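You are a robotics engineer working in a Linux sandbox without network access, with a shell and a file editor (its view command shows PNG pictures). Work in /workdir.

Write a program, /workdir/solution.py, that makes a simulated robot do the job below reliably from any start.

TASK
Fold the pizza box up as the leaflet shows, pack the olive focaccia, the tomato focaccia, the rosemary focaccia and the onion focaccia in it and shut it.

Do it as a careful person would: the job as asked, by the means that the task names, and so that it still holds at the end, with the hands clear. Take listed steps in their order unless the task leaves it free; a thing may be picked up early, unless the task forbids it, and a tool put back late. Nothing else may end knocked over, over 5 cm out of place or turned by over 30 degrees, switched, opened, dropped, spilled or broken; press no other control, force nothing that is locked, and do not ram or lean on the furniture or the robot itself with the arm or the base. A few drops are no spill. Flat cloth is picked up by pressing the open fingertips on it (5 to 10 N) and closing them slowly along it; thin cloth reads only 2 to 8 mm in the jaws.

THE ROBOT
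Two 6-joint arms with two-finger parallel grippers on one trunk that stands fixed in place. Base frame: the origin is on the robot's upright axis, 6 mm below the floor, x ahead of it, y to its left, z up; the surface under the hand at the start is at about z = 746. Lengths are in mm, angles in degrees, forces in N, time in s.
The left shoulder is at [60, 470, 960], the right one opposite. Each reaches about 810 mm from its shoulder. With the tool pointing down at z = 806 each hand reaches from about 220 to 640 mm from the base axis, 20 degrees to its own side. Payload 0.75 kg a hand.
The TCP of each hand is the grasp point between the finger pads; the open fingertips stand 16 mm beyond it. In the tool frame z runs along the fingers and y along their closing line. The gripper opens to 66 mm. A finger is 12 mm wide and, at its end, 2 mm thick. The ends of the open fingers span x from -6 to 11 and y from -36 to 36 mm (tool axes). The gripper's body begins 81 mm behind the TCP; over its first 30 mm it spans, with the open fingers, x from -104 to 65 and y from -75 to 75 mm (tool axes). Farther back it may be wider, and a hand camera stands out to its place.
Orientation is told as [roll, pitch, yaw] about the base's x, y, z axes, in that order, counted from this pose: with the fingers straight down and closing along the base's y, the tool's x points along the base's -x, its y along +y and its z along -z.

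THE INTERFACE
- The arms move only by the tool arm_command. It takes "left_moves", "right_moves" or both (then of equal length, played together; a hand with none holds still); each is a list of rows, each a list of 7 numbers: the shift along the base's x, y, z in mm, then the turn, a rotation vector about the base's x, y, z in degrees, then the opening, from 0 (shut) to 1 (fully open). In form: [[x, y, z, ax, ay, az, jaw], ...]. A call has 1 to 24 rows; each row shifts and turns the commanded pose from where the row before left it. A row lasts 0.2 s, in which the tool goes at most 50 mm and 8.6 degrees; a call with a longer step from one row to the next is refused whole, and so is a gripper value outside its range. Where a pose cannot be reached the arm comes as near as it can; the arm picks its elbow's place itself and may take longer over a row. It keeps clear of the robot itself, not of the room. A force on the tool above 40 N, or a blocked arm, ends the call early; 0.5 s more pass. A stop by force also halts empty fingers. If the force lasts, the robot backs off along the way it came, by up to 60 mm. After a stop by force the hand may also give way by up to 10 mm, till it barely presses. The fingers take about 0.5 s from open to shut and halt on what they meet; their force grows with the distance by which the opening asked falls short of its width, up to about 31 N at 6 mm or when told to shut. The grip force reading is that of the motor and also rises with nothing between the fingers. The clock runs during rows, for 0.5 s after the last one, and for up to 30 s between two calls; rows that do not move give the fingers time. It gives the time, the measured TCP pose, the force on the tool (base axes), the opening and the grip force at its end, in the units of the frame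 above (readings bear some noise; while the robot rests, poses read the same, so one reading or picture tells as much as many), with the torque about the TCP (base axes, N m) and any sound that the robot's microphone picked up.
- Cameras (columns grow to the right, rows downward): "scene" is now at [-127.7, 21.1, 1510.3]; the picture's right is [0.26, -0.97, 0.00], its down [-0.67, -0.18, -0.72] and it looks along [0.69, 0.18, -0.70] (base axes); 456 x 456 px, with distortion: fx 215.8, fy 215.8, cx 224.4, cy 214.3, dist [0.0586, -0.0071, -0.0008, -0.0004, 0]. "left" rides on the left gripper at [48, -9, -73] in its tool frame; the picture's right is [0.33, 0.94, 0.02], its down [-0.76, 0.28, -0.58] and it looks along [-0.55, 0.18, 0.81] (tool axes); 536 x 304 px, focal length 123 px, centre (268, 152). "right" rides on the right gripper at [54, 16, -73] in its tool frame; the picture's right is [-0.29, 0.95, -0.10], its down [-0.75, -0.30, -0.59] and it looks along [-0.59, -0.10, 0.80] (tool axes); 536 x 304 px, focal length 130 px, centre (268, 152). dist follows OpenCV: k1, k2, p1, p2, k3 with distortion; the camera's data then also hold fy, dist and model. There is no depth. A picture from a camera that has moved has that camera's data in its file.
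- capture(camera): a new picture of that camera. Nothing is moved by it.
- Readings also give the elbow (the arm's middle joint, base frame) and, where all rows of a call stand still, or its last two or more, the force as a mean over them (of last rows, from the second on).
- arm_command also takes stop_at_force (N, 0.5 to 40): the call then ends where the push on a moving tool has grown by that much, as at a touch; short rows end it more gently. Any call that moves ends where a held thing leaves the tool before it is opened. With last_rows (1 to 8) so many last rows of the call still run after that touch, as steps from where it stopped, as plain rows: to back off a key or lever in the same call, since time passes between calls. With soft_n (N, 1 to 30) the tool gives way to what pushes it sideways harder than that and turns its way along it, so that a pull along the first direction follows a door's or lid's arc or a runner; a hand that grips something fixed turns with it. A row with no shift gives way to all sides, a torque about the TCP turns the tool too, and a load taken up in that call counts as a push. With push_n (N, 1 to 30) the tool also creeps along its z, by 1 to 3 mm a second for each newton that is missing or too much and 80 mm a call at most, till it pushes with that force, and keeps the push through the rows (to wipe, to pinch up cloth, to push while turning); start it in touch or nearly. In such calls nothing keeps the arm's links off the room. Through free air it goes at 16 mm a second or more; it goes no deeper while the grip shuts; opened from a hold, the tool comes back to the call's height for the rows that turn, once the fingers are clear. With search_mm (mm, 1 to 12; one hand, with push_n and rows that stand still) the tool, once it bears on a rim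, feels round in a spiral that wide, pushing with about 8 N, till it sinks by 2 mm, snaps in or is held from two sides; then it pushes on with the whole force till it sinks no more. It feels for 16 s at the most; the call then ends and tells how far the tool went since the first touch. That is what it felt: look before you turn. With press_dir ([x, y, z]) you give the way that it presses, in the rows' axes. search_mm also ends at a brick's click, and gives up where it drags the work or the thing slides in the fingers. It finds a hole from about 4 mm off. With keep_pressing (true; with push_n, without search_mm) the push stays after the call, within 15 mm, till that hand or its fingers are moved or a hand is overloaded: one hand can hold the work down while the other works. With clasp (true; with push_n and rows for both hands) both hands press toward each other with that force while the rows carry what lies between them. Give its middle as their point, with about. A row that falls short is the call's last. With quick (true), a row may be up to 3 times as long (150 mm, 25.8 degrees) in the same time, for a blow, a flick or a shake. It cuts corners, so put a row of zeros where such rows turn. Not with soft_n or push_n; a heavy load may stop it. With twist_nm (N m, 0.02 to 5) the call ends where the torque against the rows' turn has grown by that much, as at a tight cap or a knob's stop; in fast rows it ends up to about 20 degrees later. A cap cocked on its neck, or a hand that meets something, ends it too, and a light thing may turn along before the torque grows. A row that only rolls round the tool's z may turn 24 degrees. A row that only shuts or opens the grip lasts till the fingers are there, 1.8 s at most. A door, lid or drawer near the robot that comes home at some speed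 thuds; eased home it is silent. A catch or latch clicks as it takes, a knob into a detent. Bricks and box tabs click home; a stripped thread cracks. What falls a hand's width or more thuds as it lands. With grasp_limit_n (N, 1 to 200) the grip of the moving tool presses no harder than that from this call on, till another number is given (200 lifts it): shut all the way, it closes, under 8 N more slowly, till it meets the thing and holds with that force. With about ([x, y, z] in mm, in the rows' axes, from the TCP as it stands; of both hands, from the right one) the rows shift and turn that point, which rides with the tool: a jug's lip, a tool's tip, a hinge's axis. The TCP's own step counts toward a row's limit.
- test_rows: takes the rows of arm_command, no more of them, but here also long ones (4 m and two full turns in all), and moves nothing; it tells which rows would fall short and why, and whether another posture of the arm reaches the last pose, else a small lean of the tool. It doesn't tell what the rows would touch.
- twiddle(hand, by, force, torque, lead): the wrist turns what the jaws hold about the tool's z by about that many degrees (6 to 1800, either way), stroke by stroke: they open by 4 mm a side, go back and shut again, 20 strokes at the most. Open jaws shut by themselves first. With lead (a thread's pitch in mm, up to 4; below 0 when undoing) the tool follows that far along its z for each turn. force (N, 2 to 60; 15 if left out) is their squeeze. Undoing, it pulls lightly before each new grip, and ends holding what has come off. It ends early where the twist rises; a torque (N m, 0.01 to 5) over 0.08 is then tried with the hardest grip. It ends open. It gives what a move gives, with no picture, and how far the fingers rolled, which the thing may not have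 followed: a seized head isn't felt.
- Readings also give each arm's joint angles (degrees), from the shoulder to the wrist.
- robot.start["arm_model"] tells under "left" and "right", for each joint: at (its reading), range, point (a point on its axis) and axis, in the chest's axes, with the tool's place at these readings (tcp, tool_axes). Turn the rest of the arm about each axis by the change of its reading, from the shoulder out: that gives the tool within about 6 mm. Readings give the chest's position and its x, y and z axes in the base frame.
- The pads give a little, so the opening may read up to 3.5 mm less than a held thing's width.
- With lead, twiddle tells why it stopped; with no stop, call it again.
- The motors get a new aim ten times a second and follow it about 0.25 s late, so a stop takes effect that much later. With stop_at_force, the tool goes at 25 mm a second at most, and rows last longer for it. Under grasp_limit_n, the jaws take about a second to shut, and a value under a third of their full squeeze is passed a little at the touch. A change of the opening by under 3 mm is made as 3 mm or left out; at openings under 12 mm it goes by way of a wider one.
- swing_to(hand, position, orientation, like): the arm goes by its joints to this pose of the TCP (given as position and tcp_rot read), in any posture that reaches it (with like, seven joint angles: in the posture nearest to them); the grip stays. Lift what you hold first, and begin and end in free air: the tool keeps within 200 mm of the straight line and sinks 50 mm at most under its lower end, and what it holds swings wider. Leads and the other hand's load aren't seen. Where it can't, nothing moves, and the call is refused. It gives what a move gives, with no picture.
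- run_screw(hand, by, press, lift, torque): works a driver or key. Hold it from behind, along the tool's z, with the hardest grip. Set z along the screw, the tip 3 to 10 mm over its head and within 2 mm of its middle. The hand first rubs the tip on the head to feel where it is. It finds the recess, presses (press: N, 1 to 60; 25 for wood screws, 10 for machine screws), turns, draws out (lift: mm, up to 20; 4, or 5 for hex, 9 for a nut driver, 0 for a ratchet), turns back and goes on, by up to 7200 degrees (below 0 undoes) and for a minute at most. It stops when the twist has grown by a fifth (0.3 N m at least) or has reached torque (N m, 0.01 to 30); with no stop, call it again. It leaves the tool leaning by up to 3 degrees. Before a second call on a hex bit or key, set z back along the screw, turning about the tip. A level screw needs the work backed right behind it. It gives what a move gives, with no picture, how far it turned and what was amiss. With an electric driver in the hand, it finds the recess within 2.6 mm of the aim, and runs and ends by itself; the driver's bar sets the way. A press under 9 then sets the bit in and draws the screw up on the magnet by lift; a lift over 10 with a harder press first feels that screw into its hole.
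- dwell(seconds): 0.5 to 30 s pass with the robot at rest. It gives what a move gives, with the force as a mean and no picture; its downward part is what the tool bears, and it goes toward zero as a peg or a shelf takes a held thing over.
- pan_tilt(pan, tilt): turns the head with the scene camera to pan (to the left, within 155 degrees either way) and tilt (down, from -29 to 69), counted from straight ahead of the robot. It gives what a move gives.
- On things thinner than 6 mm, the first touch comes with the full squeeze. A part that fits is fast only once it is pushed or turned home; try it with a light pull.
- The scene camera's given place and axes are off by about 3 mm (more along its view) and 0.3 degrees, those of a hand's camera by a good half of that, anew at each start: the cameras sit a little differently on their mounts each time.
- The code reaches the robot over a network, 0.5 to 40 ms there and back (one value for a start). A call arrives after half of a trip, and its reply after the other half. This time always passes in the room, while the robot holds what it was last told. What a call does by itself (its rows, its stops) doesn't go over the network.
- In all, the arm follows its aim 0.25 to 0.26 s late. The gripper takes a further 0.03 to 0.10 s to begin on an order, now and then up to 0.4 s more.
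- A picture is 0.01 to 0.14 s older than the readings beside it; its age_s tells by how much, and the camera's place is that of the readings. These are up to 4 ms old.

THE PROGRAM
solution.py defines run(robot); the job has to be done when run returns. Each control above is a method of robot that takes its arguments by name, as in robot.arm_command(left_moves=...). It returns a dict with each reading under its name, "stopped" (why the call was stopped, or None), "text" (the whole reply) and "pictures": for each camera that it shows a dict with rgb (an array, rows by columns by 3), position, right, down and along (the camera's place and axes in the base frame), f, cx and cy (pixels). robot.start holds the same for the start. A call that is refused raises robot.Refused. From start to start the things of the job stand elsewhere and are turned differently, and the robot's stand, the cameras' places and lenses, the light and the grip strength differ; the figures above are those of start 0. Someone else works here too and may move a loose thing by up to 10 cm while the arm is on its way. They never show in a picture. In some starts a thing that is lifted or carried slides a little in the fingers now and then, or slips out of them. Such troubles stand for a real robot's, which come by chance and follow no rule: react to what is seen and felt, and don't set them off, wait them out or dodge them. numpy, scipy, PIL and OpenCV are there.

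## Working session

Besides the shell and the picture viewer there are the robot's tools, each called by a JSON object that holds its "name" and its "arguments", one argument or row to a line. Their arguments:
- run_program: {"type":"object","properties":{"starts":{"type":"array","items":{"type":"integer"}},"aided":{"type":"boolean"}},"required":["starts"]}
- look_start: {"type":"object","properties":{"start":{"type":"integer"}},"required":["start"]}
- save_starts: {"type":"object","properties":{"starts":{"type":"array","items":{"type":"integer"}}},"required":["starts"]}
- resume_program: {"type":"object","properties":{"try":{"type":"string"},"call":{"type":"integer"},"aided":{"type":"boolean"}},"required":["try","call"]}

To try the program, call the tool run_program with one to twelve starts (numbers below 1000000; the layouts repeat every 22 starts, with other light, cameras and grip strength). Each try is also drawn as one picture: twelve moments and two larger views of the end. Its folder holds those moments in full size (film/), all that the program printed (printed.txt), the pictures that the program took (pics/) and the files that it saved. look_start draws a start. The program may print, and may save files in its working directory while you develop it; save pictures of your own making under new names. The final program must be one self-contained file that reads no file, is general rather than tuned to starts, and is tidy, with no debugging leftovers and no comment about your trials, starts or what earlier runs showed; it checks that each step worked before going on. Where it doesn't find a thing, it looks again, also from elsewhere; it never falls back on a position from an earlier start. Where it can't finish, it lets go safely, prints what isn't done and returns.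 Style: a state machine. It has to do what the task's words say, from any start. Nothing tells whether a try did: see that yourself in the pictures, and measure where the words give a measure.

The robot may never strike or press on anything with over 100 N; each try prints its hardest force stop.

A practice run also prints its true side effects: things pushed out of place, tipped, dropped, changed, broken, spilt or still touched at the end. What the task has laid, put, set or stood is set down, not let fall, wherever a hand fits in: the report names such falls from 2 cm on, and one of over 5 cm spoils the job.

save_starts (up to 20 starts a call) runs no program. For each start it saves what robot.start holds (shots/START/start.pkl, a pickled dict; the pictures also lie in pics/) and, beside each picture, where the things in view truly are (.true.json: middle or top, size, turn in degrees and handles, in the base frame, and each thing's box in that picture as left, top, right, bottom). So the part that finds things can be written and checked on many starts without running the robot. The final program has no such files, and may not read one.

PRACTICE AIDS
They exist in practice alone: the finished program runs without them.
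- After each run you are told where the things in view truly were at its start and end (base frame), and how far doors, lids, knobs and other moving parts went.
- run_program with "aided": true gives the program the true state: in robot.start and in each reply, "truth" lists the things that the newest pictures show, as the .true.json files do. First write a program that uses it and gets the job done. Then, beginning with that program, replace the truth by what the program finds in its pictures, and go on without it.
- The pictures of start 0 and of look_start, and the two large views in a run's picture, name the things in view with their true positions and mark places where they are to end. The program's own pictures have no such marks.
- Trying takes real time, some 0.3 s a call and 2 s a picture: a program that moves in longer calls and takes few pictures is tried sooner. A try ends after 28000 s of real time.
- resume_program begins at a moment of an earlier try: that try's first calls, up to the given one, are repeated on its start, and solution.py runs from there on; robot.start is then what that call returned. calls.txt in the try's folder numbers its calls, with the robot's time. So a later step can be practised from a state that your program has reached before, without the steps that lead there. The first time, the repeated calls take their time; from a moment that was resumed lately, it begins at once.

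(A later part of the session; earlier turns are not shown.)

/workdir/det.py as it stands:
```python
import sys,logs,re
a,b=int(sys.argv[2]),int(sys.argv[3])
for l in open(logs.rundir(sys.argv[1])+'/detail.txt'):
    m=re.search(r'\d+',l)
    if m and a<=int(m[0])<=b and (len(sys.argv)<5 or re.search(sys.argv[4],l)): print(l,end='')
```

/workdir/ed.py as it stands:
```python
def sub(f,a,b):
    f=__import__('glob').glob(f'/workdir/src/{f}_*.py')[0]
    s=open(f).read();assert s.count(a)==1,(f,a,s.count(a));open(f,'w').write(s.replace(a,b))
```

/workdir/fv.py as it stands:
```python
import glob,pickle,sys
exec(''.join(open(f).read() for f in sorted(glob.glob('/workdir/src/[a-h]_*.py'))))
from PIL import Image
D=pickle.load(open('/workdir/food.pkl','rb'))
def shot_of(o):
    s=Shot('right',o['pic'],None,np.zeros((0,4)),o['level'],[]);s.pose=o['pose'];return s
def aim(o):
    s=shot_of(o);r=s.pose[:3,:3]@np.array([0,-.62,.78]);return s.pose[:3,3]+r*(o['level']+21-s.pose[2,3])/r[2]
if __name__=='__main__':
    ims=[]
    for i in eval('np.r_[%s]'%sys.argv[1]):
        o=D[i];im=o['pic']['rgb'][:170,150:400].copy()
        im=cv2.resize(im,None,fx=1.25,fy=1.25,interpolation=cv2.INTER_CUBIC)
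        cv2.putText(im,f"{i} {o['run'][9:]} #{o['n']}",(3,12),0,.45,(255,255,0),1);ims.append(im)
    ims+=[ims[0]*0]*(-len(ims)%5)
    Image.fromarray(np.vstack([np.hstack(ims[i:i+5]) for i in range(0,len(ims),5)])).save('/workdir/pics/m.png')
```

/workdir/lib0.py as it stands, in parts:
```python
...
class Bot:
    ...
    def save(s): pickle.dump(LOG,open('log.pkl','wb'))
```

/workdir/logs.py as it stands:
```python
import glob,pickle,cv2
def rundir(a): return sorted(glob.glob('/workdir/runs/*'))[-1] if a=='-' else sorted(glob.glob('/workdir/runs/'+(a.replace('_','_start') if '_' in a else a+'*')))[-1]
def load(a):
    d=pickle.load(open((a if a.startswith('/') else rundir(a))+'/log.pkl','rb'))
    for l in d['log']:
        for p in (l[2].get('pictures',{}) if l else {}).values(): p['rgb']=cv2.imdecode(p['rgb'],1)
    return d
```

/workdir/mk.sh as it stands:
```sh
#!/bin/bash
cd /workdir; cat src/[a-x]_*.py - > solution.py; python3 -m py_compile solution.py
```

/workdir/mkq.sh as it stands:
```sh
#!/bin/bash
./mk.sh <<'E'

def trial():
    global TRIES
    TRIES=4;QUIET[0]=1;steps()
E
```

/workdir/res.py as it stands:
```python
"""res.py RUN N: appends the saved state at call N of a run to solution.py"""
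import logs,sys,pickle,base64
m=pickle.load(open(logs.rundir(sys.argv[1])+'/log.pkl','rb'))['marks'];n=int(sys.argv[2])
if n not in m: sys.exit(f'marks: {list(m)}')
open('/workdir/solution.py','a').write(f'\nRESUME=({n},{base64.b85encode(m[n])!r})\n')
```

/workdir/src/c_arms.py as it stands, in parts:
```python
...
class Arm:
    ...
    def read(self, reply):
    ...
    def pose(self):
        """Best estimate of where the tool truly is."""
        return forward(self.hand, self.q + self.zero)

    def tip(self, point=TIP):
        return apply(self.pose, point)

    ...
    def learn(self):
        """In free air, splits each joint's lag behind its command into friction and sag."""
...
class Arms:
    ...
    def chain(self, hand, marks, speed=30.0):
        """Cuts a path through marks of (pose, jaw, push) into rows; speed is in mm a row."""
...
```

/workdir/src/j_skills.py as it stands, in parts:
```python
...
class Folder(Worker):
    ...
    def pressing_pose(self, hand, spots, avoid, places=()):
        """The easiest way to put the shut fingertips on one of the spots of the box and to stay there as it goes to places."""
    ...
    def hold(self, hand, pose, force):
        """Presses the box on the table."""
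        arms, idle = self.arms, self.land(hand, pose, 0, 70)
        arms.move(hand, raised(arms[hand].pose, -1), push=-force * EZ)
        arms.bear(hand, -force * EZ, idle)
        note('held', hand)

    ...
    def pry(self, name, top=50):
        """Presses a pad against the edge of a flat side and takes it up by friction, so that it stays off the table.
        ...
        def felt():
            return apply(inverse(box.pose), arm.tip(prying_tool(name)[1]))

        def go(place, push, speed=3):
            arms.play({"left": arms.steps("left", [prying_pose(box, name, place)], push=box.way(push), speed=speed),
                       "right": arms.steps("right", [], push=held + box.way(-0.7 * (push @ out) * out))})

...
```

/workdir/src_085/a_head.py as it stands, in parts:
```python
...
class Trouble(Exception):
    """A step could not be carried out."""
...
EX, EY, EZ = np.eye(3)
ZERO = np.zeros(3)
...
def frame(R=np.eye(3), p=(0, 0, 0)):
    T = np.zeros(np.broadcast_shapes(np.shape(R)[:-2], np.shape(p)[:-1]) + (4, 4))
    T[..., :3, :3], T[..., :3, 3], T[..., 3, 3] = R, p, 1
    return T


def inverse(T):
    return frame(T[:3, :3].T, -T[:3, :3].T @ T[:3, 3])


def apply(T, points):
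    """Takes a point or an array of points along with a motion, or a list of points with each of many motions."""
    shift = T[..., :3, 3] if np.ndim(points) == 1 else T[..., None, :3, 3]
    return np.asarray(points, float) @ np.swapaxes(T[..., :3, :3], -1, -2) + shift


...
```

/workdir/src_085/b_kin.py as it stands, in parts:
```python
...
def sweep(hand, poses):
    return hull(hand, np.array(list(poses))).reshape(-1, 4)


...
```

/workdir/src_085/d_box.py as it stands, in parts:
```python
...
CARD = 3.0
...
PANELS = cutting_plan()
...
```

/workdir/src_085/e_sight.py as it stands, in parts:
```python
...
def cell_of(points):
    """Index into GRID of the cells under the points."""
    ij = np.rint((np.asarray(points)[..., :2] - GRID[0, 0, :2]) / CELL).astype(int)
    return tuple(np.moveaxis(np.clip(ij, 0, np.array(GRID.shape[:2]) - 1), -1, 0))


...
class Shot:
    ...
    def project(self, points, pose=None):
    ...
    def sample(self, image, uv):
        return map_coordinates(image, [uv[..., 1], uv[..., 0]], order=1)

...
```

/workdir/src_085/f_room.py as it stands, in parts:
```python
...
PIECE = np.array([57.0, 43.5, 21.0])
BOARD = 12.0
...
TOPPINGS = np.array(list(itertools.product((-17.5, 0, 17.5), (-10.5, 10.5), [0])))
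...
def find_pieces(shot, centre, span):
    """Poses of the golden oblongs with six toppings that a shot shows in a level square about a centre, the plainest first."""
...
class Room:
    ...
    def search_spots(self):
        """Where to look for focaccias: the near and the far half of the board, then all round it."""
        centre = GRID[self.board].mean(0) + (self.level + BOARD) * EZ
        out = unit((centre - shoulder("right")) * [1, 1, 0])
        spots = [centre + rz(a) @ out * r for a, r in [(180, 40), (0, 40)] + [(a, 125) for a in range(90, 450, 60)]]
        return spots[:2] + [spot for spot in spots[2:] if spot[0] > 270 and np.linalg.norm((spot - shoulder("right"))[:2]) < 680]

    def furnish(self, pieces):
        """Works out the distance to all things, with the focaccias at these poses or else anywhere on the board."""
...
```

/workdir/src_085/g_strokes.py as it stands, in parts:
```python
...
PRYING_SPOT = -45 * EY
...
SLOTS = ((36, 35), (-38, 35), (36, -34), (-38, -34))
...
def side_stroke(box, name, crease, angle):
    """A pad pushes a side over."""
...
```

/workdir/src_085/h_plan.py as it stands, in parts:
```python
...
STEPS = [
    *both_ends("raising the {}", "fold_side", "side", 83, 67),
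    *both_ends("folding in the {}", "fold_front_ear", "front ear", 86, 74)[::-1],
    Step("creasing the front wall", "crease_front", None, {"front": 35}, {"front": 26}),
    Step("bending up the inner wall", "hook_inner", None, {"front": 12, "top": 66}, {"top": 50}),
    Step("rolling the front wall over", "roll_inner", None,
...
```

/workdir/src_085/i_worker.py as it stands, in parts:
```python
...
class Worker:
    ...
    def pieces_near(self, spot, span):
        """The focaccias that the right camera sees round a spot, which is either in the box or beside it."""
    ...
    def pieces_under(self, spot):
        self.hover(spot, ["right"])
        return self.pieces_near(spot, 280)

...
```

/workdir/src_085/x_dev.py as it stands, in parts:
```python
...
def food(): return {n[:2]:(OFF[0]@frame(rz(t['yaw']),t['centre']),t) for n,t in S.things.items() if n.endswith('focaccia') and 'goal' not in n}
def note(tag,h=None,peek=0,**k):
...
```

View /workdir/pics/m.png

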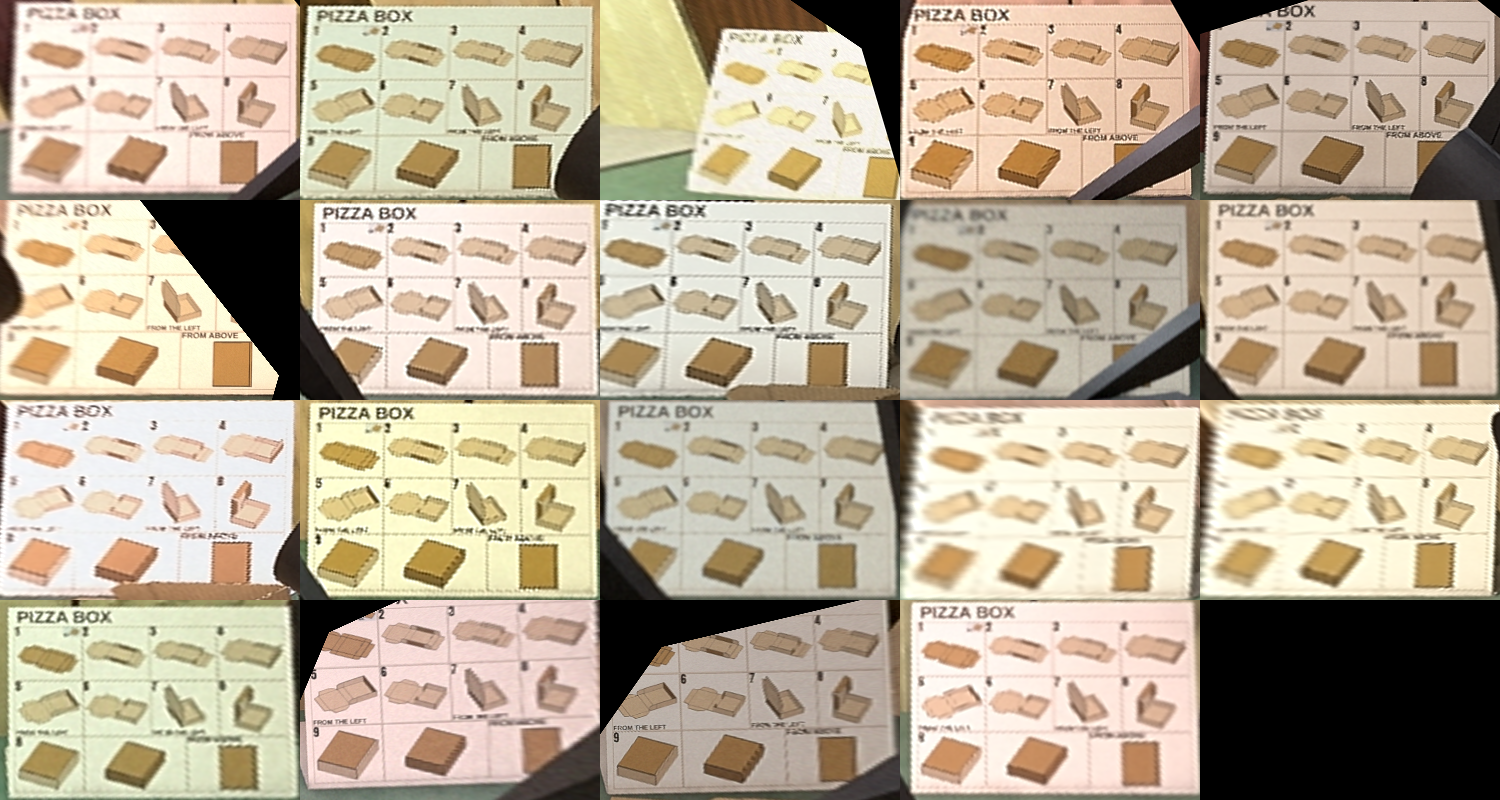

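```bash
cd /workdir && export OMP_NUM_THREADS=1 && cat > mv.py <<'E'
import pickle,glob,sys,numpy as np
for f in sorted(g for p in sys.argv[1:] for g in glob.glob(f'/workdir/runs/{p}*/log.pkl')):
    last={};o=[]
    for n,l in enumerate(pickle.load(open(f,'rb'))['log']):
        for t in (l[2].get('truth',[]) if l else []):
            if t['name'] in('leaflet','serving board'):
                c=np.array(t['centre'])
                if t['name'] not in last: last[t['name']]=c
                elif np.abs(c-last[t['name']]).max()>3: o.append(f"#{n+1} {t['name'][:4]} {(c-last[t['name']]).astype(int)}");last[t['name']]=c
    if o: print(f[14:-8],'; '.join(o[:8]))
E
python3 mv.py 08
cat > /tmp/e.py <<'E'
import sys,re;sys.path.insert(0,'/workdir')
from ed import sub
sub('a','from scipy.spatial.distance','from scipy.optimize import linear_sum_assignment\nfrom scipy.spatial.distance')
sub('f','''BOARD = 12.0
''','''BOARD = 12.0
HUES = {"olive": (-0.03, 0.11), "tomato": (-0.8, 0.14), "rosemary": (0.14, 0.12), "onion": (-0.2, -0.01)}
''')
sub('f','''

def patch(size''','''Piece = collections.namedtuple("Piece", "pose hue")


def patch(size''')
sub('f','''def blobs(mask''','''def topping_hue(shot, pose):
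    """How much more red than green the toppings of a focaccia take from its dough, and how much blue."""
    uv = shot.project(apply(pose, patch(PIECE[:2] - 12, 1.5) + PIECE[2] / 2 * EZ))
    top = cv2.GaussianBlur(np.dstack([shot.sample(channel, uv) for channel in cv2.split(np.log(shot.rgb + 15))]), (0, 0), 2)
    spots = (top - cv2.GaussianBlur(top, (0, 0), 5)).reshape(-1, 3)
    red, green, blue = spots @ [1, 1, 0] @ spots
    return np.array([red - green, blue / 4]) / (red + green + 1e-9)


def blobs(mask''')
sub('i','''        pieces = []
        for spot in self.room.search_spots()[:2]:
            pieces += [new for new in self.pieces_under(spot) if all(np.linalg.norm((new - old)[:3, 3]) > 35 for old in pieces)]
        self.room.furnish(pieces if len(pieces) >= len(SLOTS) else None)
''','''        poses = [piece.pose for piece in self.gather(len(HUES), self.room.search_spots()[:2])]
        self.room.furnish(poses if len(poses) >= len(HUES) else None)
''')
sub('i','''        for piece in find_pieces(shot, np.r_[spot[:2], self.room.level + (CARD if inside else BOARD) + PIECE[2] / 2], span):
            place, ray = piece[:3, 3], (piece - shot.pose)[:3, 3]
''','''        for pose in find_pieces(shot, np.r_[spot[:2], self.room.level + (CARD if inside else BOARD) + PIECE[2] / 2], span):
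            place, ray = pose[:3, 3], (pose - shot.pose)[:3, 3]
''')
sub('i','''                pieces.append(piece if inside or self.room.board[cell_of(place)] else frame(p=-BOARD / ray[2] * ray) @ piece)
''','''                lower = 0 if inside or self.room.board[cell_of(place)] else BOARD
                pieces.append(Piece(frame(p=-lower / ray[2] * ray) @ pose, topping_hue(shot, pose)))
''')
sub('i','''        return self.pieces_near(spot, 280)
''','''        return self.pieces_near(spot, 280)

    def gather(self, count, spots):
        """Looks at one spot after another until so many focaccias are found."""
        pieces = []
        for spot in spots:
            pieces += [new for new in self.pieces_under(spot) if all(apart(new.pose, old.pose) > 35 for old in pieces)]
            if len(pieces) >= count:
                break
        return pieces
''')
sub('a','''def about(R, point):''','''def apart(A, B):
    return np.linalg.norm((A - B)[:3, 3])


def about(R, point):''')
sub('j','''            aimed = piece[:3, 3]
            seen = [pose for pose in self.pieces_near(aimed, 140) if np.linalg.norm(pose[:3, 3] - aimed) < 32]
            if not seen:
                raise Trouble("a focaccia is no longer where it was")
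            piece = seen[0]
            note('piece', piece=piece)
            if np.linalg.norm(piece[:3, 3] - aimed) < 10:
''','''            seen = [pose for pose, _ in self.pieces_near(piece[:3, 3], 140) if apart(pose, piece) < 32]
            if not seen:
                raise Trouble("a focaccia is no longer where it was")
            aimed, piece = piece, seen[0]
            note('piece', piece=piece)
            if apart(piece, aimed) < 10:
''')
sub('j','''        for piece in self.pieces_under(self.box.pose[:3, 3]):''','''        for piece, _ in self.pieces_under(self.box.pose[:3, 3]):''')
sub('j','''            beside = itertools.chain.from_iterable(map(self.pieces_under, self.room.search_spots()))
            piece = next(itertools.chain(strays, beside), None)
''','''            piece = strays[0] if strays else self.next_piece()
''')
sub('j','''    def pack(self, _):''','''    def next_piece(self):
        """The pose of the focaccia beside the box whose kind is next in turn, or None if none is found."""
        wanted = list(HUES.values())[min(len(self.filled), len(HUES) - 1):]
        pieces = self.gather(len(wanted), self.room.search_spots())
        if not pieces:
            return None
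        note(f'hues {[(100*p.hue).astype(int).tolist() for p in pieces]}')
        return pieces[linear_sum_assignment(cdist(wanted, [piece.hue for piece in pieces], "sqeuclidean"))[1][0]].pose

    def pack(self, _):''')
sub('x',"F=min(food().values(),key=lambda f:np.linalg.norm(f[0][:3,3]-P[:3,3]))[0];D=inverse(F)@P;t=f'err","N,(F,_)=min(food().items() or [('?',(P,0))],key=lambda f:apart(f[1][0],P));D=inverse(F)@P;t=f'{N} err")
sub('c','far = np.linalg.norm(pose[:3, 3] - last[:3, 3]) / speed','far = apart(pose, last) / speed')
sub('e','np.linalg.norm((box.pose - self.pose)[:3, 3]) / self.focal[0]','apart(box.pose, self.pose) / self.focal[0]')
E
python3 /tmp/e.py; python3 - <<'E'
from fv import *
C=pickle.load(open('/tmp/kinds.pkl','rb'));V=collections.defaultdict(list);H=np.array(list(HUES.values()));K=[k[:2] for k in HUES];R=collections.defaultdict(lambda:collections.defaultdict(list))
for i,k,p in C: h=topping_hue(shot_of(D[i]),p);V[k].append(h);R[D[i]['run']][k].append(h)
for k,v in V.items(): print(k,np.median(v,0).round(2),collections.Counter(K[j] for j in cdist(v,H).argmin(1)))
for r,v in R.items():
    ok=[(linear_sum_assignment(cdist(H,c,'sqeuclidean'))[1]==range(4)).all() for c in itertools.product(*[v[k] for k in K])]
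    if ok: print(r[9:],np.mean(ok).round(2),end='; ')
E
```

```text
081_start0 #305 serv [  9 -76   0]
082_start22 #172 serv [ 2 -4  0]; #238 leaf [5 2 0]
082_start37 #238 leaf [ 4 -1  0]
083_start44 #668 serv [-5  1  0]
084_start36 #626 serv [3 6 0]
to [-0.88  0.13] Counter({'to': 47, 'ol': 1})
ro [0.15 0.12] Counter({'ro': 60, 'ol': 5})
ol [-0.04  0.11] Counter({'ol': 50})
on [-0.19 -0.02] Counter({'on': 63, 'ol': 3})
2 1.0; 23 1.0; 44 1.0; 49 1.0; 59 1.0; 28 1.0; 31 1.0; 36 1.0; 43 1.0; 30 1.0; 33 0.83; 34 1.0; 66 0.8; 
```

```bash
cd /workdir && export OMP_NUM_THREADS=1 && cat > fk3.py <<'E'
from fv import *
C=pickle.load(open('/tmp/kinds.pkl','rb'));H=np.array(list(HUES.values()));K=[k[:2] for k in HUES];ims=[];V=collections.defaultdict(list);R=collections.defaultdict(lambda:collections.defaultdict(list))
for i,k,p in C:
    s=shot_of(D[i]);h=topping_hue(s,p);V[k].append(h);R[D[i]['run']][k].append(h)
    if K[cdist([h],H).argmin()]!=k:
        print(D[i]['run'][9:],k,h.round(2),end='; ');uv=s.project(apply(p,patch((76,60),.5)+10*EZ));ims.append(np.stack([s.sample(ch,uv) for ch in cv2.split(s.rgb)],-1).astype('uint8'))
if ims: Image.fromarray(np.hstack(ims)).save('pics/m.png')
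print()
for k,v in V.items(): print(k,np.percentile(v,[0,5,50,95,100],axis=0).T.round(2).tolist())
for r,v in R.items():
    ok=[(linear_sum_assignment(cdist(H,c,'sqeuclidean'))[1]==range(4)).all() for c in itertools.product(*[v[k] for k in K])]
    if ok and np.mean(ok)<1: print(r[9:],np.mean(ok).round(2),end='; ')
E
python3 fk3.py
```

```text
28 on [-0.02 -0.02]; 31 ro [0.02 0.15]; 36 on [-0.12  0.08]; 43 ro [0.02 0.1 ]; 43 ro [0.01 0.1 ]; 43 ro [0.03 0.11]; 43 ro [0.03 0.09]; 33 on [-0.01  0.03]; 66 to [-0.11  0.11]; 
to [[-1.09, -1.0, -0.88, -0.7, -0.11], [0.04, 0.07, 0.13, 0.37, 0.4]]
ro [[0.01, 0.03, 0.15, 0.25, 0.3], [0.08, 0.09, 0.12, 0.17, 0.21]]
ol [[-0.11, -0.09, -0.04, 0.02, 0.03], [0.07, 0.08, 0.11, 0.15, 0.16]]
on [[-0.43, -0.3, -0.19, -0.07, -0.01], [-0.16, -0.12, -0.02, 0.04, 0.08]]
33 0.83; 66 0.8; 
```

View /workdir/pics/m.png

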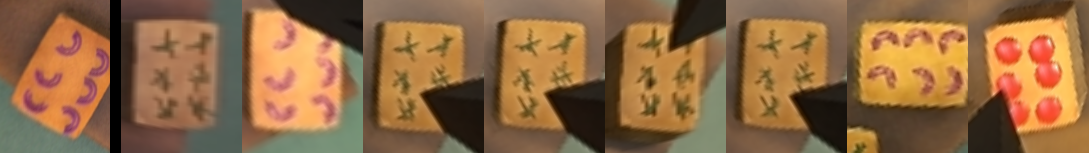

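```bash
cd /workdir && export OMP_NUM_THREADS=1 && cat > /tmp/e.py <<'E'
import sys,re;sys.path.insert(0,'/workdir')
from ed import sub
s=open('/workdir/src/f_room.py').read();a=s.index('    uv = shot.project(apply(pose, patch(PIECE[:2] - 12');b=s.index('def blobs')
sub('f',s[a:b],'''    channels, hues = cv2.split(np.log(shot.rgb + 15)), []
    for topping in TOPPINGS:
        uv = shot.project(apply(pose, 0.8 * topping + patch((16, 16), 1.5) + PIECE[2] / 2 * EZ))
        colours = [cv2.GaussianBlur(shot.sample(channel, uv), (0, 0), 2).ravel() for channel in channels]
        red, green, blue = np.cov(colours) @ [1, 1, 0]
        hues.append(np.array([red - green, blue / 4]) / (red + green + 1e-9))
    return np.median(hues, 0)


''')
E
python3 /tmp/e.py; python3 fk3.py; python3 res.py 085_66 0; python3 res.py 083_49 0;  python3 res.py 084_36 0
```

```text
0 ro [0.05 0.13]; 22 ro [0.05 0.13]; 44 ro [0.04 0.16]; 44 ro [0.03 0.16]; 44 ro [0.05 0.16]; 49 ro [0.02 0.15]; 31 ro [0.05 0.14]; 43 ro [0.04 0.12]; 43 ro [0.03 0.18]; 
to [[-1.15, -1.0, -0.88, -0.65, -0.63], [0.07, 0.08, 0.14, 0.35, 0.43]]
ro [[0.02, 0.04, 0.13, 0.23, 0.29], [0.07, 0.1, 0.13, 0.18, 0.21]]
ol [[-0.1, -0.08, -0.04, 0.02, 0.04], [0.07, 0.09, 0.12, 0.15, 0.16]]
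on [[-0.48, -0.34, -0.21, -0.1, -0.08], [-0.14, -0.11, -0.01, 0.02, 0.06]]
49 0.0; marks: [59, 101, 129, 173, 212, 259, 276, 322, 337, 368, 389, 419, 438, 474, 502, 522, 578, 601, 621, 643, 662, 685, 713, 743, 760, 780, 869, 884]
marks: [54, 86, 131, 150, 186, 223, 250, 279, 298, 325, 356, 375, 405, 425, 475, 498, 511, 532, 553, 578, 606, 620, 713, 724]
marks: [58, 86, 132, 150, 186, 214, 240, 265, 282, 312, 337, 386, 408, 421, 434, 453, 486, 516, 530, 562, 671]
```

```bash
cd /workdir && export OMP_NUM_THREADS=1 && grep -n "def topping_hue" -A12 src/f_room.py | head -14; cat > fk4.py <<'E'
from fv import *
C=pickle.load(open('/tmp/kinds.pkl','rb'));R=collections.defaultdict(lambda:collections.defaultdict(list))
for i,k,p in C:
    if k not in('ol','ro'): continue
    s=shot_of(D[i]);ch=cv2.split(np.log(s.rgb+15));uv=s.project(apply(p,patch(PIECE[:2]-8,1.5)+10*EZ));r,g,b=[s.sample(c,uv) for c in ch]
    c=cv2.GaussianBlur(r-g,(0,0),2);c=c-cv2.GaussianBlur(c,(0,0),5);l=cv2.GaussianBlur(g,(0,0),2);l=l-cv2.GaussianBlur(l,(0,0),5)
    R[D[i]['run']][k].append([topping_hue(s,p)[0],np.ptp(np.percentile(g,[8,70])),10*np.ptp(np.percentile(l,[20,80]))])
for r,v in R.items():
    if len(v)>1: print(r[9:],*[f"{k} "+' '.join(f'{a:.0f}..{b:.0f}' for a,b in zip(100*np.min(v[k],0),100*np.max(v[k],0))) for k in('ol','ro')],sep=' | ')
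E
python3 fk4.py
```

```text
50:def topping_hue(shot, pose):
51-    """How much more red than green the toppings of a focaccia take from its dough, and how much blue."""
52-    channels, hues = cv2.split(np.log(shot.rgb + 15)), []
53-    for topping in TOPPINGS:
54-        uv = shot.project(apply(pose, 0.8 * topping + patch((16, 16), 1.5) + PIECE[2] / 2 * EZ))
55-        colours = [cv2.GaussianBlur(shot.sample(channel, uv), (0, 0), 2).ravel() for channel in channels]
56-        red, green, blue = np.cov(colours) @ [1, 1, 0]
57-        hues.append(np.array([red - green, blue / 4]) / (red + green + 1e-9))
58-    return np.median(hues, 0)
59-
60-
61-def blobs(mask, least):
62-    """The convex hulls of the connected parts of a mask over GRID that cover at least so many square centimetres."""
1 | ol -5..-5 65..65 176..176 | ro 14..14 27..27 80..80
2 | ol -3..-2 64..70 193..200 | ro 12..12 29..29 79..79
23 | ol -7..-2 102..122 274..298 | ro 11..17 41..45 99..111
37 | ol -1..-1 66..66 174..174 | ro 17..17 23..23 63..63
44 | ol -10..0 85..109 208..271 | ro 3..16 30..39 70..98
49 | ol 3..3 103..103 188..188 | ro 2..2 23..23 61..61
59 | ol -7..-5 100..115 248..273 | ro 15..20 34..39 75..87
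28 | ol 2..4 50..53 127..138 | ro 8..27 18..42 54..102
31 | ol -3..-2 67..76 157..182 | ro 5..14 29..39 74..91
36 | ol -3..1 60..87 171..239 | ro 15..23 29..35 64..82
43 | ol -6..-4 81..98 185..232 | ro 3..12 34..146 77..150
30 | ol -6..-5 63..134 163..228 | ro 11..15 27..34 66..79
33 | ol -4..-4 129..139 294..340 | ro 13..21 38..44 86..117
34 | ol -10..-3 131..133 315..319 | ro 12..29 43..43 95..112
66 | ol -8..-1 108..114 254..287 | ro 9..23 38..46 84..109
```

```bash
cd /workdir && export OMP_NUM_THREADS=1 && cat > /tmp/e.py <<'E'
import sys,re;sys.path.insert(0,'/workdir')
from ed import sub
sub('f','''hues.append(np.array([red - green, blue / 4]) / (red + green + 1e-9))''','''hues.append([*np.array([red - green, blue / 4]) / (red + green + 1e-9), 2 * colours[1].std()])''')
sub('f','''take from its dough, and how much blue."""''','''take from its dough, how much blue, and how dark they are."""''')
sub('f','''(-0.03, 0.11), "tomato": (-0.8, 0.14), "rosemary": (0.14, 0.12), "onion": (-0.2, -0.01)}''','''(-0.04, 0.12, 0.25), "tomato": (-0.85, 0.14, 0.35), "rosemary": (0.13, 0.13, 0.1), "onion": (-0.2, 0, 0.12)}''')
E
python3 /tmp/e.py; python3 fk3.py
cat > /tmp/e.py <<'E'
import sys,re;sys.path.insert(0,'/workdir')
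from ed import sub
sub('j','''        for before, height in ((12, 5), (9, 2.6), (6.5, 1.4), (4, 1), (1, 0.8), (-2.5, 0.4)):
            go(crease + (length + before) * out + height * EZ, min(0, before - 3) / 3.5 * EZ, 2)
            note(f'glide {(felt()-crease)@out-length:.1f} {felt()[2]-crease[2]:.1f}', 'left')
            if 3 < before < 10:
                arm.learn()
        anchor = holder.tip()
        go(crease + min(length + 1, (felt() - crease) @ out) * out, -squeeze * out - EZ)
''','''        for before, height in ((12, 5), (9, 2.6), (6.5, 1.4), (3.5, 0.8)):
            go(crease + (length + before) * out + height * EZ, ZERO, 2)
            note(f'glide {(felt()-crease)@out-length:.1f} {felt()[2]-crease[2]:.1f}', 'left')
            if 5 < before < 10:
                arm.learn()
        anchor = holder.tip()
        for force in (0.4, 0.5, 0.6, 0.75, 1, 1, 1, 1):
            reach = (felt() - crease) @ out
            go(crease + reach * out, -force * squeeze * out - EZ)
            note(f'glide {(felt()-crease)@out-length:.1f} {felt()[2]-crease[2]:.1f}', 'left')
            if force == 1 and reach - (felt() - crease) @ out < 0.7:
                break
''')
E
python3 /tmp/e.py; cat > mkp.sh <<'X'
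#!/bin/bash
./mk.sh <<'E'

def trial():
    name=STEPS[J.number].part;out=PANELS[name].out;box=J.box;P=box.pose.copy()
    work=np.vstack([sweep("left",[side_stroke(box,name,PANELS[name].crease+PRYING_SPOT,a)[0] for a in (46,90,152)])])
    J.hold("right",J.pressing_pose("right",[(-45*out[0],-96),(-22*out[0],-104),(0,-112)],work),27)
    for e,top in ((-5,9),(5,9),(-2,9),(2,9),(0,50)):
        S.capture(camera='scene');T=OFF[0]@S.pose;T[2,3]=P[2,3];box.pose=T@frame(p=e*out);n=len(DETAIL);c,r=J.pry(name,top)
        print(e,[' '.join(l.split()[2:4]) for l in DETAIL[n:] if 'glide' in l][2:],[l for l in DETAIL[n:] if 'edge' in l],round(r))
E
X
chmod +x mkp.sh; ./mkp.sh; python3 res.py 085_66 129
```

```text
49 ol [0.03 0.11 0.15]; 28 ol [0.04 0.09 0.15]; 
to [[-1.15, -1.0, -0.88, -0.65, -0.63], [0.07, 0.08, 0.14, 0.35, 0.43], [0.14, 0.17, 0.26, 0.36, 0.42]]
ro [[0.02, 0.04, 0.13, 0.23, 0.29], [0.07, 0.1, 0.13, 0.18, 0.21], [0.07, 0.07, 0.1, 0.14, 0.15]]
ol [[-0.1, -0.08, -0.04, 0.02, 0.04], [0.07, 0.09, 0.12, 0.15, 0.16], [0.14, 0.15, 0.27, 0.42, 0.53]]
on [[-0.48, -0.34, -0.21, -0.1, -0.08], [-0.14, -0.11, -0.01, 0.02, 0.06], [0.08, 0.09, 0.19, 0.31, 0.36]]
```

{"name": "resume_program", "arguments": {
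  "try": "085_start66",
  "call": 129,
  "aided": true
}}

```text
start 66: the program ran to its end; ended at 392 s after 112 calls; force stops 0; side effects: focaccia box front is still touched; focaccia box hangs over the edge; picture: runs/087_start66/film.png
truly, at the start (base frame, mm): pizza box middle [386.0, 265.0, 748.0], turned -14.0 degrees; olive focaccia middle [342.0, -114.0, 770.0], turned -11.0 degrees; pizza box inside top [387.0, 267.0, 749.0], turned -14.0 degrees; tomato focaccia middle [394.0, -64.0, 770.0], turned 48.0 degrees; rosemary focaccia middle [465.0, -85.0, 770.0], turned -84.0 degrees; onion focaccia middle [404.0, -181.0, 770.0], turned -129.0 degrees; pizza box front wall middle [361.0, 162.0, 748.0], turned to -0.0 degrees (shut 90.0, open 0.0); pizza box wall top middle [355.0, 136.0, 748.0], turned to -0.0 degrees (shut 90.0, open 0.0); pizza box right side middle [508.0, 235.0, 748.0], turned to 0.0 degrees (shut 90.0, open 0.0); pizza box inner wall middle [348.0, 110.0, 748.0], turned to -0.0 degrees (shut 90.0, open 0.0); pizza box left side middle [264.0, 295.0, 748.0], turned to 0.0 degrees (shut 90.0, open 0.0); pizza box back wall middle [412.0, 368.0, 748.0], turned to -0.0 degrees (shut 90.0, open 0.0); pizza box right front ear middle [483.0, 131.0, 748.0], turned to -0.0 degrees (shut 90.0, open 0.0); pizza box left front ear middle [239.0, 191.0, 748.0], turned to -0.0 degrees (shut 90.0, open 0.0); pizza box right back ear middle [533.0, 337.0, 748.0], turned to 0.0 degrees (shut 90.0, open 0.0); serving board middle [404.0, -99.0, 753.0], turned 144.0 degrees
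truly, at the end (base frame, mm): pizza box middle [288.0, 237.0, 748.0], turned 7.0 degrees; olive focaccia middle [342.0, -114.0, 770.0], turned -11.0 degrees; pizza box inside top [288.0, 239.0, 749.0], turned 7.0 degrees; tomato focaccia middle [394.0, -64.0, 770.0], turned 48.0 degrees; rosemary focaccia middle [465.0, -85.0, 770.0], turned -84.0 degrees; onion focaccia middle [404.0, -181.0, 770.0], turned -129.0 degrees; pizza box front wall middle [301.0, 132.0, 748.0], turned to -0.0 degrees (shut 90.0, open 0.0); pizza box wall top middle [304.0, 105.0, 748.0], turned to 0.3 degrees (shut 90.0, open 0.0); pizza box right side middle [408.0, 252.0, 763.0], turned to 37.6 degrees (shut 90.0, open 0.0); pizza box right front ear middle [420.0, 145.0, 763.0], turned to 0.1 degrees (shut 90.0, open 0.0); pizza box inner wall middle [307.0, 79.0, 748.0], turned to -0.0 degrees (shut 90.0, open 0.0); pizza box left front ear middle [176.0, 116.0, 748.0], turned to 0.0 degrees (shut 90.0, open 0.0); pizza box left side middle [163.0, 222.0, 748.0], turned to 0.0 degrees (shut 90.0, open 0.0); pizza box right back ear middle [395.0, 357.0, 763.0], turned to 0.0 degrees (shut 90.0, open 0.0); pizza box back wall middle [275.0, 342.0, 748.0], turned to -0.1 degrees (shut 90.0, open 0.0); pizza box left back ear middle [150.0, 327.0, 748.0], turned to 0.0 degrees (shut 90.0, open 0.0)
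truly, parts that move: pizza box front wall turns from 90 (shut) to 0 (open) degrees: -0 at the start, -0 to 0.1 on the way, -0 at the end; pizza box wall top turns from 90 (shut) to 0 (open) degrees: -0 at the start, -0 to 0.4 on the way, 0.3 at the end; pizza box right side turns from 90 (shut) to 0 (open) degrees: 0 at the start, 0 to 79.4 on the way, 37.6 at the end; pizza box inner wall turns from 90 (shut) to 0 (open) degrees: -0 at the start, -0 to -0 on the way, -0 at the end; pizza box left side turns from 90 (shut) to 0 (open) degrees: 0 at the start, 0 to 0 on the way, 0 at the end; pizza box back wall turns from 90 (shut) to 0 (open) degrees: -0 at the start, -0.2 to -0 on the way, -0.1 at the end; pizza box right front ear turns from 90 (shut) to 0 (open) degrees: -0 at the start, -0 to 0.1 on the way, 0.1 at the end; pizza box left front ear turns from 90 (shut) to 0 (open) degrees: -0 at the start, -0 to -0 on the way, 0 at the end
-5 ['6.5 1.6', '5.3 2.3', '5.4 -0.1', '5.2 -0.2', '5.2 -0.2', '5.1 -0.2', '5.0 -0.1'] ['#156 edge -0.1 l[122 -44 1] off[-0 1 -0] F[15 1 6] w66 crease=[106 -44 -3] [309 231]y-1'] 8
5 ['6.4 1.1', '3.8 0.0', '-1.3 -0.3', '-5.1 0.1', '-5.6 0.2', '-6.0 0.1', '-6.5 0.5'] ['#176 edge 0.5 l[111 -47 1] off[-1 -2 0] F[19 2 -1] w66 crease=[95 -46 -4] [303 232]y1'] 9
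-2 ['7.8 3.0', '4.0 -0.0', '2.1 0.3', '1.8 0.3', '1.6 0.3', '1.6 0.3', '1.4 0.4'] ['#195 edge 0.4 l[118 -44 1] off[-0 1 0] F[19 2 -1] w66 crease=[103 -44 -4] [302 233]y1'] 8
2 ['7.4 1.3', '2.5 0.5', '-1.9 -0.1', '-3.1 0.5', '-3.4 0.6', '-3.5 0.4', '-3.7 0.3'] ['#216 edge 0.3 l[113 -42 1] off[-0 3 0] F[20 2 -1] w66 crease=[98 -42 -3] [297 234]y3'] 9
0 ['5.6 0.5', '2.9 0.8', '0.3 0.1', '-0.1 0.2', '-0.6 0.5', '-0.7 0.5', '-1.1 0.5'] ['#236 edge 0.5 l[116 -42 1] off[-0 3 0] F[20 2 -1] w66 crease=[100 -42 -4] [292 236]y5'] 37
```

```bash
cd /workdir && export OMP_NUM_THREADS=1 && python3 det.py 087_66 236 250; cat > /tmp/e.py <<'E'
import sys,re;sys.path.insert(0,'/workdir')
from ed import sub
sub('j','''        for force in (0.4, 0.5, 0.6, 0.75, 1, 1, 1, 1):
            reach = (felt() - crease) @ out
            go(crease + reach * out, -force * squeeze * out - EZ)
''','''        for share in (0.4, 0.5, 0.6, 0.7, 0.8):
            reach = (felt() - crease) @ out
            go(crease + reach * out, -share * squeeze * out - EZ)
''')
sub('j','''            if force == 1 and reach - (felt() - crease) @ out < 0.7:
                break
''','''            if share > 0.4 and reach - (felt() - crease) @ out < 0.7:
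                break
        go(crease + (felt() - crease) @ out * out, -squeeze * out - EZ)
''')
sub('f','''(-0.85, 0.14, 0.35), "rosemary": (0.13, 0.13, 0.1), "onion": (-0.2, 0, 0.12)}''','''(-0.85, 0.14, 0.26), "rosemary": (0.13, 0.13, 0.1), "onion": (-0.2, 0, 0.19)}''')
E
python3 /tmp/e.py; sed -i 's/for e,top in .*/for e,top in ((-4,9),(4,9),(0,50)):/' mkp.sh; ./mkp.sh; python3 res.py 083_49 86
```

```text
#236 glide -1.1 0.5 l[116 -42 1] off[-0 3 0] F[20 2 -1] w66 [292 236]y5
#236 edge 0.5 l[116 -42 1] off[-0 3 0] F[20 2 -1] w66 crease=[100 -42 -4] [292 236]y5
#237 pry 8 -1,1 l[115 -40 8] off[-1 3 -0] F[20 -0 -2] w66 [290 237]y6 fs=9
#238 pry 20 -2,0 l[112 -37 17] off[-1 5 -1] F[19 1 -2] w66 [288 237]y7 fs=20
#239 pry 35 -1,2 l[105 -38 30] off[-2 5 1] F[17 2 3] w66 [288 237]y7 fs=37
#240 pry 50 -27,12 l[73 -46 27] off[-26 -4 -11] F[9 -3 -2] w66 [288 237]y7 fs=79
```

{"name": "resume_program", "arguments": {
  "try": "083_start49",
  "call": 86,
  "aided": true
}}

```text
start 49: the program ran to its end; ended at 272 s after 66 calls; force stops 0; side effects: focaccia box front is still touched; picture: runs/088_start49/film.png
truly, at the start (base frame, mm): pizza box middle [437.0, 228.0, 746.0], turned 15.0 degrees; olive focaccia middle [385.0, -192.0, 766.0], turned -72.0 degrees; pizza box inside top [437.0, 229.0, 747.0], turned 15.0 degrees; tomato focaccia middle [499.0, -148.0, 766.0], turned 164.0 degrees; rosemary focaccia middle [416.0, -117.0, 766.0], turned 152.0 degrees; onion focaccia middle [472.0, -242.0, 766.0], turned 10.0 degrees; pizza box left front ear middle [344.0, 91.0, 746.0], turned to -0.0 degrees (shut 90.0, open 0.0); pizza box left side middle [316.0, 195.0, 746.0], turned to 0.0 degrees (shut 90.0, open 0.0); pizza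 box front wall middle [465.0, 126.0, 746.0], turned to -0.0 degrees (shut 90.0, open 0.0); pizza box wall top middle [472.0, 99.0, 746.0], turned to -0.0 degrees (shut 90.0, open 0.0); pizza box inner wall middle [479.0, 73.0, 746.0], turned to -0.0 degrees (shut 90.0, open 0.0); pizza box left back ear middle [288.0, 296.0, 746.0], turned to 0.0 degrees (shut 90.0, open 0.0); pizza box back wall middle [409.0, 330.0, 746.0], turned to -0.0 degrees (shut 90.0, open 0.0); pizza box right front ear middle [587.0, 157.0, 746.0], turned to -0.0 degrees (shut 90.0, open 0.0); serving board middle [444.0, -172.0, 750.0], turned -125.0 degrees; pizza box right side middle [558.0, 261.0, 746.0], turned to 0.0 degrees (shut 90.0, open 0.0)
truly, at the end (base frame, mm): pizza box middle [324.0, 176.0, 746.0], turned 8.0 degrees; olive focaccia middle [385.0, -192.0, 766.0], turned -72.0 degrees; pizza box inside top [324.0, 178.0, 747.0], turned 8.0 degrees; tomato focaccia middle [499.0, -148.0, 766.0], turned 164.0 degrees; rosemary focaccia middle [416.0, -117.0, 766.0], turned 152.0 degrees; onion focaccia middle [472.0, -242.0, 766.0], turned 10.0 degrees; pizza box front wall middle [338.0, 71.0, 746.0], turned to -0.0 degrees (shut 90.0, open 0.0); pizza box wall top middle [341.0, 44.0, 746.0], turned to 0.1 degrees (shut 90.0, open 0.0); pizza box right side middle [447.0, 192.0, 755.0], turned to 22.3 degrees (shut 90.0, open 0.0); pizza box inner wall middle [345.0, 17.0, 746.0], turned to -0.0 degrees (shut 90.0, open 0.0); pizza box left front ear middle [213.0, 53.0, 746.0], turned to 0.2 degrees (shut 90.0, open 0.0); pizza box right front ear middle [461.0, 86.0, 755.0], turned to 0.1 degrees (shut 90.0, open 0.0); pizza box left side middle [199.0, 159.0, 746.0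], turned to 0.0 degrees (shut 90.0, open 0.0); pizza box right back ear middle [433.0, 296.0, 755.0], turned to 0.0 degrees (shut 90.0, open 0.0); pizza box back wall middle [310.0, 281.0, 746.0], turned to -0.0 degrees (shut 90.0, open 0.0); pizza box left back ear middle [186.0, 264.0, 746.0], turned to 0.0 degrees (shut 90.0, open 0.0)
truly, parts that move: pizza box left front ear turns from 90 (shut) to 0 (open) degrees: -0 at the start, -0 to 0.2 on the way, 0.2 at the end; pizza box left side turns from 90 (shut) to 0 (open) degrees: 0 at the start, 0 to 0 on the way, 0 at the end; pizza box front wall turns from 90 (shut) to 0 (open) degrees: -0 at the start, -0 to 0.1 on the way, -0 at the end; pizza box wall top turns from 90 (shut) to 0 (open) degrees: -0 at the start, -0 to 0.1 on the way, 0.1 at the end; pizza box inner wall turns from 90 (shut) to 0 (open) degrees: -0 at the start, -0 to -0 on the way, -0 at the end; pizza box left back ear turns from 90 (shut) to 0 (open) degrees: 0 at the start, 0 to 0 on the way, 0 at the end; pizza box back wall turns from 90 (shut) to 0 (open) degrees: -0 at the start, -0.3 to -0 on the way, -0 at the end; pizza box right front ear turns from 90 (shut) to 0 (open) degrees: -0 at the start, -0 to 0.1 on the way, 0.1 at the end
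-4 ['7.8 0.1', '4.7 0.1', '3.4 0.3', '3.3 0.3'] ['#108 edge 0.2 l[120 -45 2] off[-0 0 0] F[22 -2 -1] w66 crease=[104 -44 -2] [329 174]y5'] 9
4 ['8.0 0.1', '3.2 0.0', '-4.4 0.3', '-5.2 0.5', '-5.3 0.6'] ['#128 edge 1.0 l[112 -46 3] off[-0 -1 1] F[23 -3 -1] w66 crease=[96 -46 -2] [327 175]y6 fs=1'] 10
0 ['7.6 0.4', '3.0 0.5', '-0.5 0.3', '-0.9 0.3'] ['#147 edge 0.3 l[116 -45 2] off[-1 -0 0] F[19 -0 -2] w66 crease=[100 -45 -2] [325 175]y7'] 52
```

```bash
cd /workdir && export OMP_NUM_THREADS=1 && python3 det.py 083_49 131 215 'pry|edge|reached|PUT|held'; ./mkp.sh; python3 res.py 083_49 150
```

```text
#149 PUT [420 168]0 [421 171]y-4 fs=82
#160 held r[1 -112 6] off[-1 -1 1] F[-2 1 25] w0 [422 173]y-3
#171 edge 1.2 l[-114 -45 3] off[1 0 1] F[-16 0 4] w66 crease=[-99 -45 -2] [422 173]y-3
#172 pry 8 -2,1 l[-112 -42 9] off[1 2 -1] F[-16 2 -2] w66 [424 172]y-4 ns=7
#173 pry 20 -2,3 l[-109 -42 20] off[2 3 1] F[-18 2 -1] w66 [425 172]y-5 ns=21
#174 pry 35 -26,24 l[-71 -25 36] off[35 20 6] F[1 1 -2] w66 [425 172]y-5 ns=10
#175 reached 23 r[2 -112 6] off[0 -1 1] F[0 3 25] w0 [425 172]y-5
#196 held r[2 -109 5] off[1 0 0] F[-2 -1 29] w0 [429 171]y-4
#207 edge 1.0 l[-113 -44 3] off[2 1 1] F[-16 1 4] w66 crease=[-97 -45 -2] [429 171]y-4
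#208 pry 8 -1,3 l[-111 -44 11] off[2 1 1] F[-17 2 2] w66 [429 171]y-4 ns=20
#209 pry 20 -3,5 l[-105 -44 23] off[5 1 4] F[-18 1 3] w66 [429 171]y-4 ns=34
#210 pry 35 -17,14 l[-82 -34 32] off[23 10 5] F[-4 -1 -3] w66 [430 171]y-4 ns=68
#211 reached 26 r[2 -108 5] off[1 1 0] F[1 -0 30] w0 [430 171]y-4 ns=32
```

{"name": "resume_program", "arguments": {
  "try": "083_start49",
  "call": 150,
  "aided": true
}}

```text
start 49: the program ran to its end; ended at 384 s after 65 calls; force stops 0; side effects: focaccia box front is still touched; picture: runs/089_start49/film.png
truly, at the start (base frame, mm): pizza box middle [437.0, 228.0, 746.0], turned 15.0 degrees; olive focaccia middle [385.0, -192.0, 766.0], turned -72.0 degrees; pizza box inside top [437.0, 229.0, 747.0], turned 15.0 degrees; tomato focaccia middle [499.0, -148.0, 766.0], turned 164.0 degrees; rosemary focaccia middle [416.0, -117.0, 766.0], turned 152.0 degrees; onion focaccia middle [472.0, -242.0, 766.0], turned 10.0 degrees; pizza box left front ear middle [344.0, 91.0, 746.0], turned to -0.0 degrees (shut 90.0, open 0.0); pizza box left side middle [316.0, 195.0, 746.0], turned to 0.0 degrees (shut 90.0, open 0.0); pizza box front wall middle [465.0, 126.0, 746.0], turned to -0.0 degrees (shut 90.0, open 0.0); pizza box wall top middle [472.0, 99.0, 746.0], turned to -0.0 degrees (shut 90.0, open 0.0); pizza box inner wall middle [479.0, 73.0, 746.0], turned to -0.0 degrees (shut 90.0, open 0.0); pizza box left back ear middle [288.0, 296.0, 746.0], turned to 0.0 degrees (shut 90.0, open 0.0); pizza box back wall middle [409.0, 330.0, 746.0], turned to -0.0 degrees (shut 90.0, open 0.0); pizza box right front ear middle [587.0, 157.0, 746.0], turned to -0.0 degrees (shut 90.0, open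 0.0); serving board middle [444.0, -172.0, 750.0], turned -125.0 degrees; pizza box right side middle [558.0, 261.0, 746.0], turned to 0.0 degrees (shut 90.0, open 0.0)
truly, at the end (base frame, mm): pizza box middle [436.0, 172.0, 746.0], turned -9.0 degrees; olive focaccia middle [385.0, -192.0, 766.0], turned -72.0 degrees; pizza box inside top [436.0, 173.0, 747.0], turned -9.0 degrees; tomato focaccia middle [499.0, -148.0, 766.0], turned 164.0 degrees; rosemary focaccia middle [416.0, -117.0, 766.0], turned 152.0 degrees; onion focaccia middle [472.0, -242.0, 766.0], turned 10.0 degrees; pizza box wall top middle [415.0, 40.0, 746.0], turned to 0.4 degrees (shut 90.0, open 0.0); pizza box front wall middle [419.0, 67.0, 746.0], turned to -0.0 degrees (shut 90.0, open 0.0); pizza box inner wall middle [411.0, 14.0, 746.0], turned to -0.0 degrees (shut 90.0, open 0.0); pizza box left side middle [313.0, 191.0, 755.0], turned to 22.0 degrees (shut 90.0, open 0.0); pizza box left front ear middle [297.0, 85.0, 755.0], turned to 0.2 degrees (shut 90.0, open 0.0); pizza box right front ear middle [523.0, 49.0, 769.0], turned to -0.5 degrees (shut 90.0, open 0.0); pizza box right side middle [539.0, 155.0, 770.0], turned to 82.4 degrees (shut 90.0, open 0.0); pizza box left back ear middle [330.0, 295.0, 755.0], turned to 0.1 degrees (shut 90.0, open 0.0); pizza box back wall middle [453.0, 276.0, 746.0], turned to -0.0 degrees (shut 90.0, open 0.0); serving board middle [444.0, -172.0, 750.0], turned -125.0 degrees
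truly, parts that move: pizza box left front ear turns from 90 (shut) to 0 (open) degrees: -0 at the start, -0 to 0.2 on the way, 0.2 at the end; pizza box left side turns from 90 (shut) to 0 (open) degrees: 0 at the start, 0 to 51.7 on the way, 22 at the end; pizza box front wall turns from 90 (shut) to 0 (open) degrees: -0 at the start, -0 to 0.1 on the way, -0 at the end; pizza box wall top turns from 90 (shut) to 0 (open) degrees: -0 at the start, -0 to 0.4 on the way, 0.4 at the end; pizza box inner wall turns from 90 (shut) to 0 (open) degrees: -0 at the start, -0 to -0 on the way, -0 at the end; pizza box left back ear turns from 90 (shut) to 0 (open) degrees: 0 at the start, 0 to 0.1 on the way, 0.1 at the end; pizza box back wall turns from 90 (shut) to 0 (open) degrees: -0 at the start, -0.3 to -0 on the way, -0 at the end; pizza box right front ear turns from 90 (shut) to 0 (open) degrees: -0 at the start, -13.2 to -0 on the way, -0.5 at the end
-4 ['6.9 1.2', '3.8 0.3', '2.8 0.1', '2.7 0.2'] ['#173 edge 0.2 l[-119 -44 2] off[0 1 -0] F[-21 5 3] w66 crease=[-104 -44 -2] [422 173]y-3'] 9
4 ['6.8 1.0', '3.1 0.9', '-4.9 0.5', '-5.4 0.1'] ['#191 edge 0.2 l[-111 -42 2] off[0 3 -0] F[-21 5 7] w66 crease=[-96 -42 -2] [428 172]y-6'] 10
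0 ['6.1 1.7', '2.8 0.9', '-1.1 0.8', '-1.2 0.5'] ['#210 edge 0.5 l[-116 -42 3] off[0 3 0] F[-20 3 6] w66 crease=[-100 -43 -2] [432 172]y-8'] 54
```

```bash
cd /workdir && ./mkq.sh && cp -r src src_090
```

```text
(no output)
```

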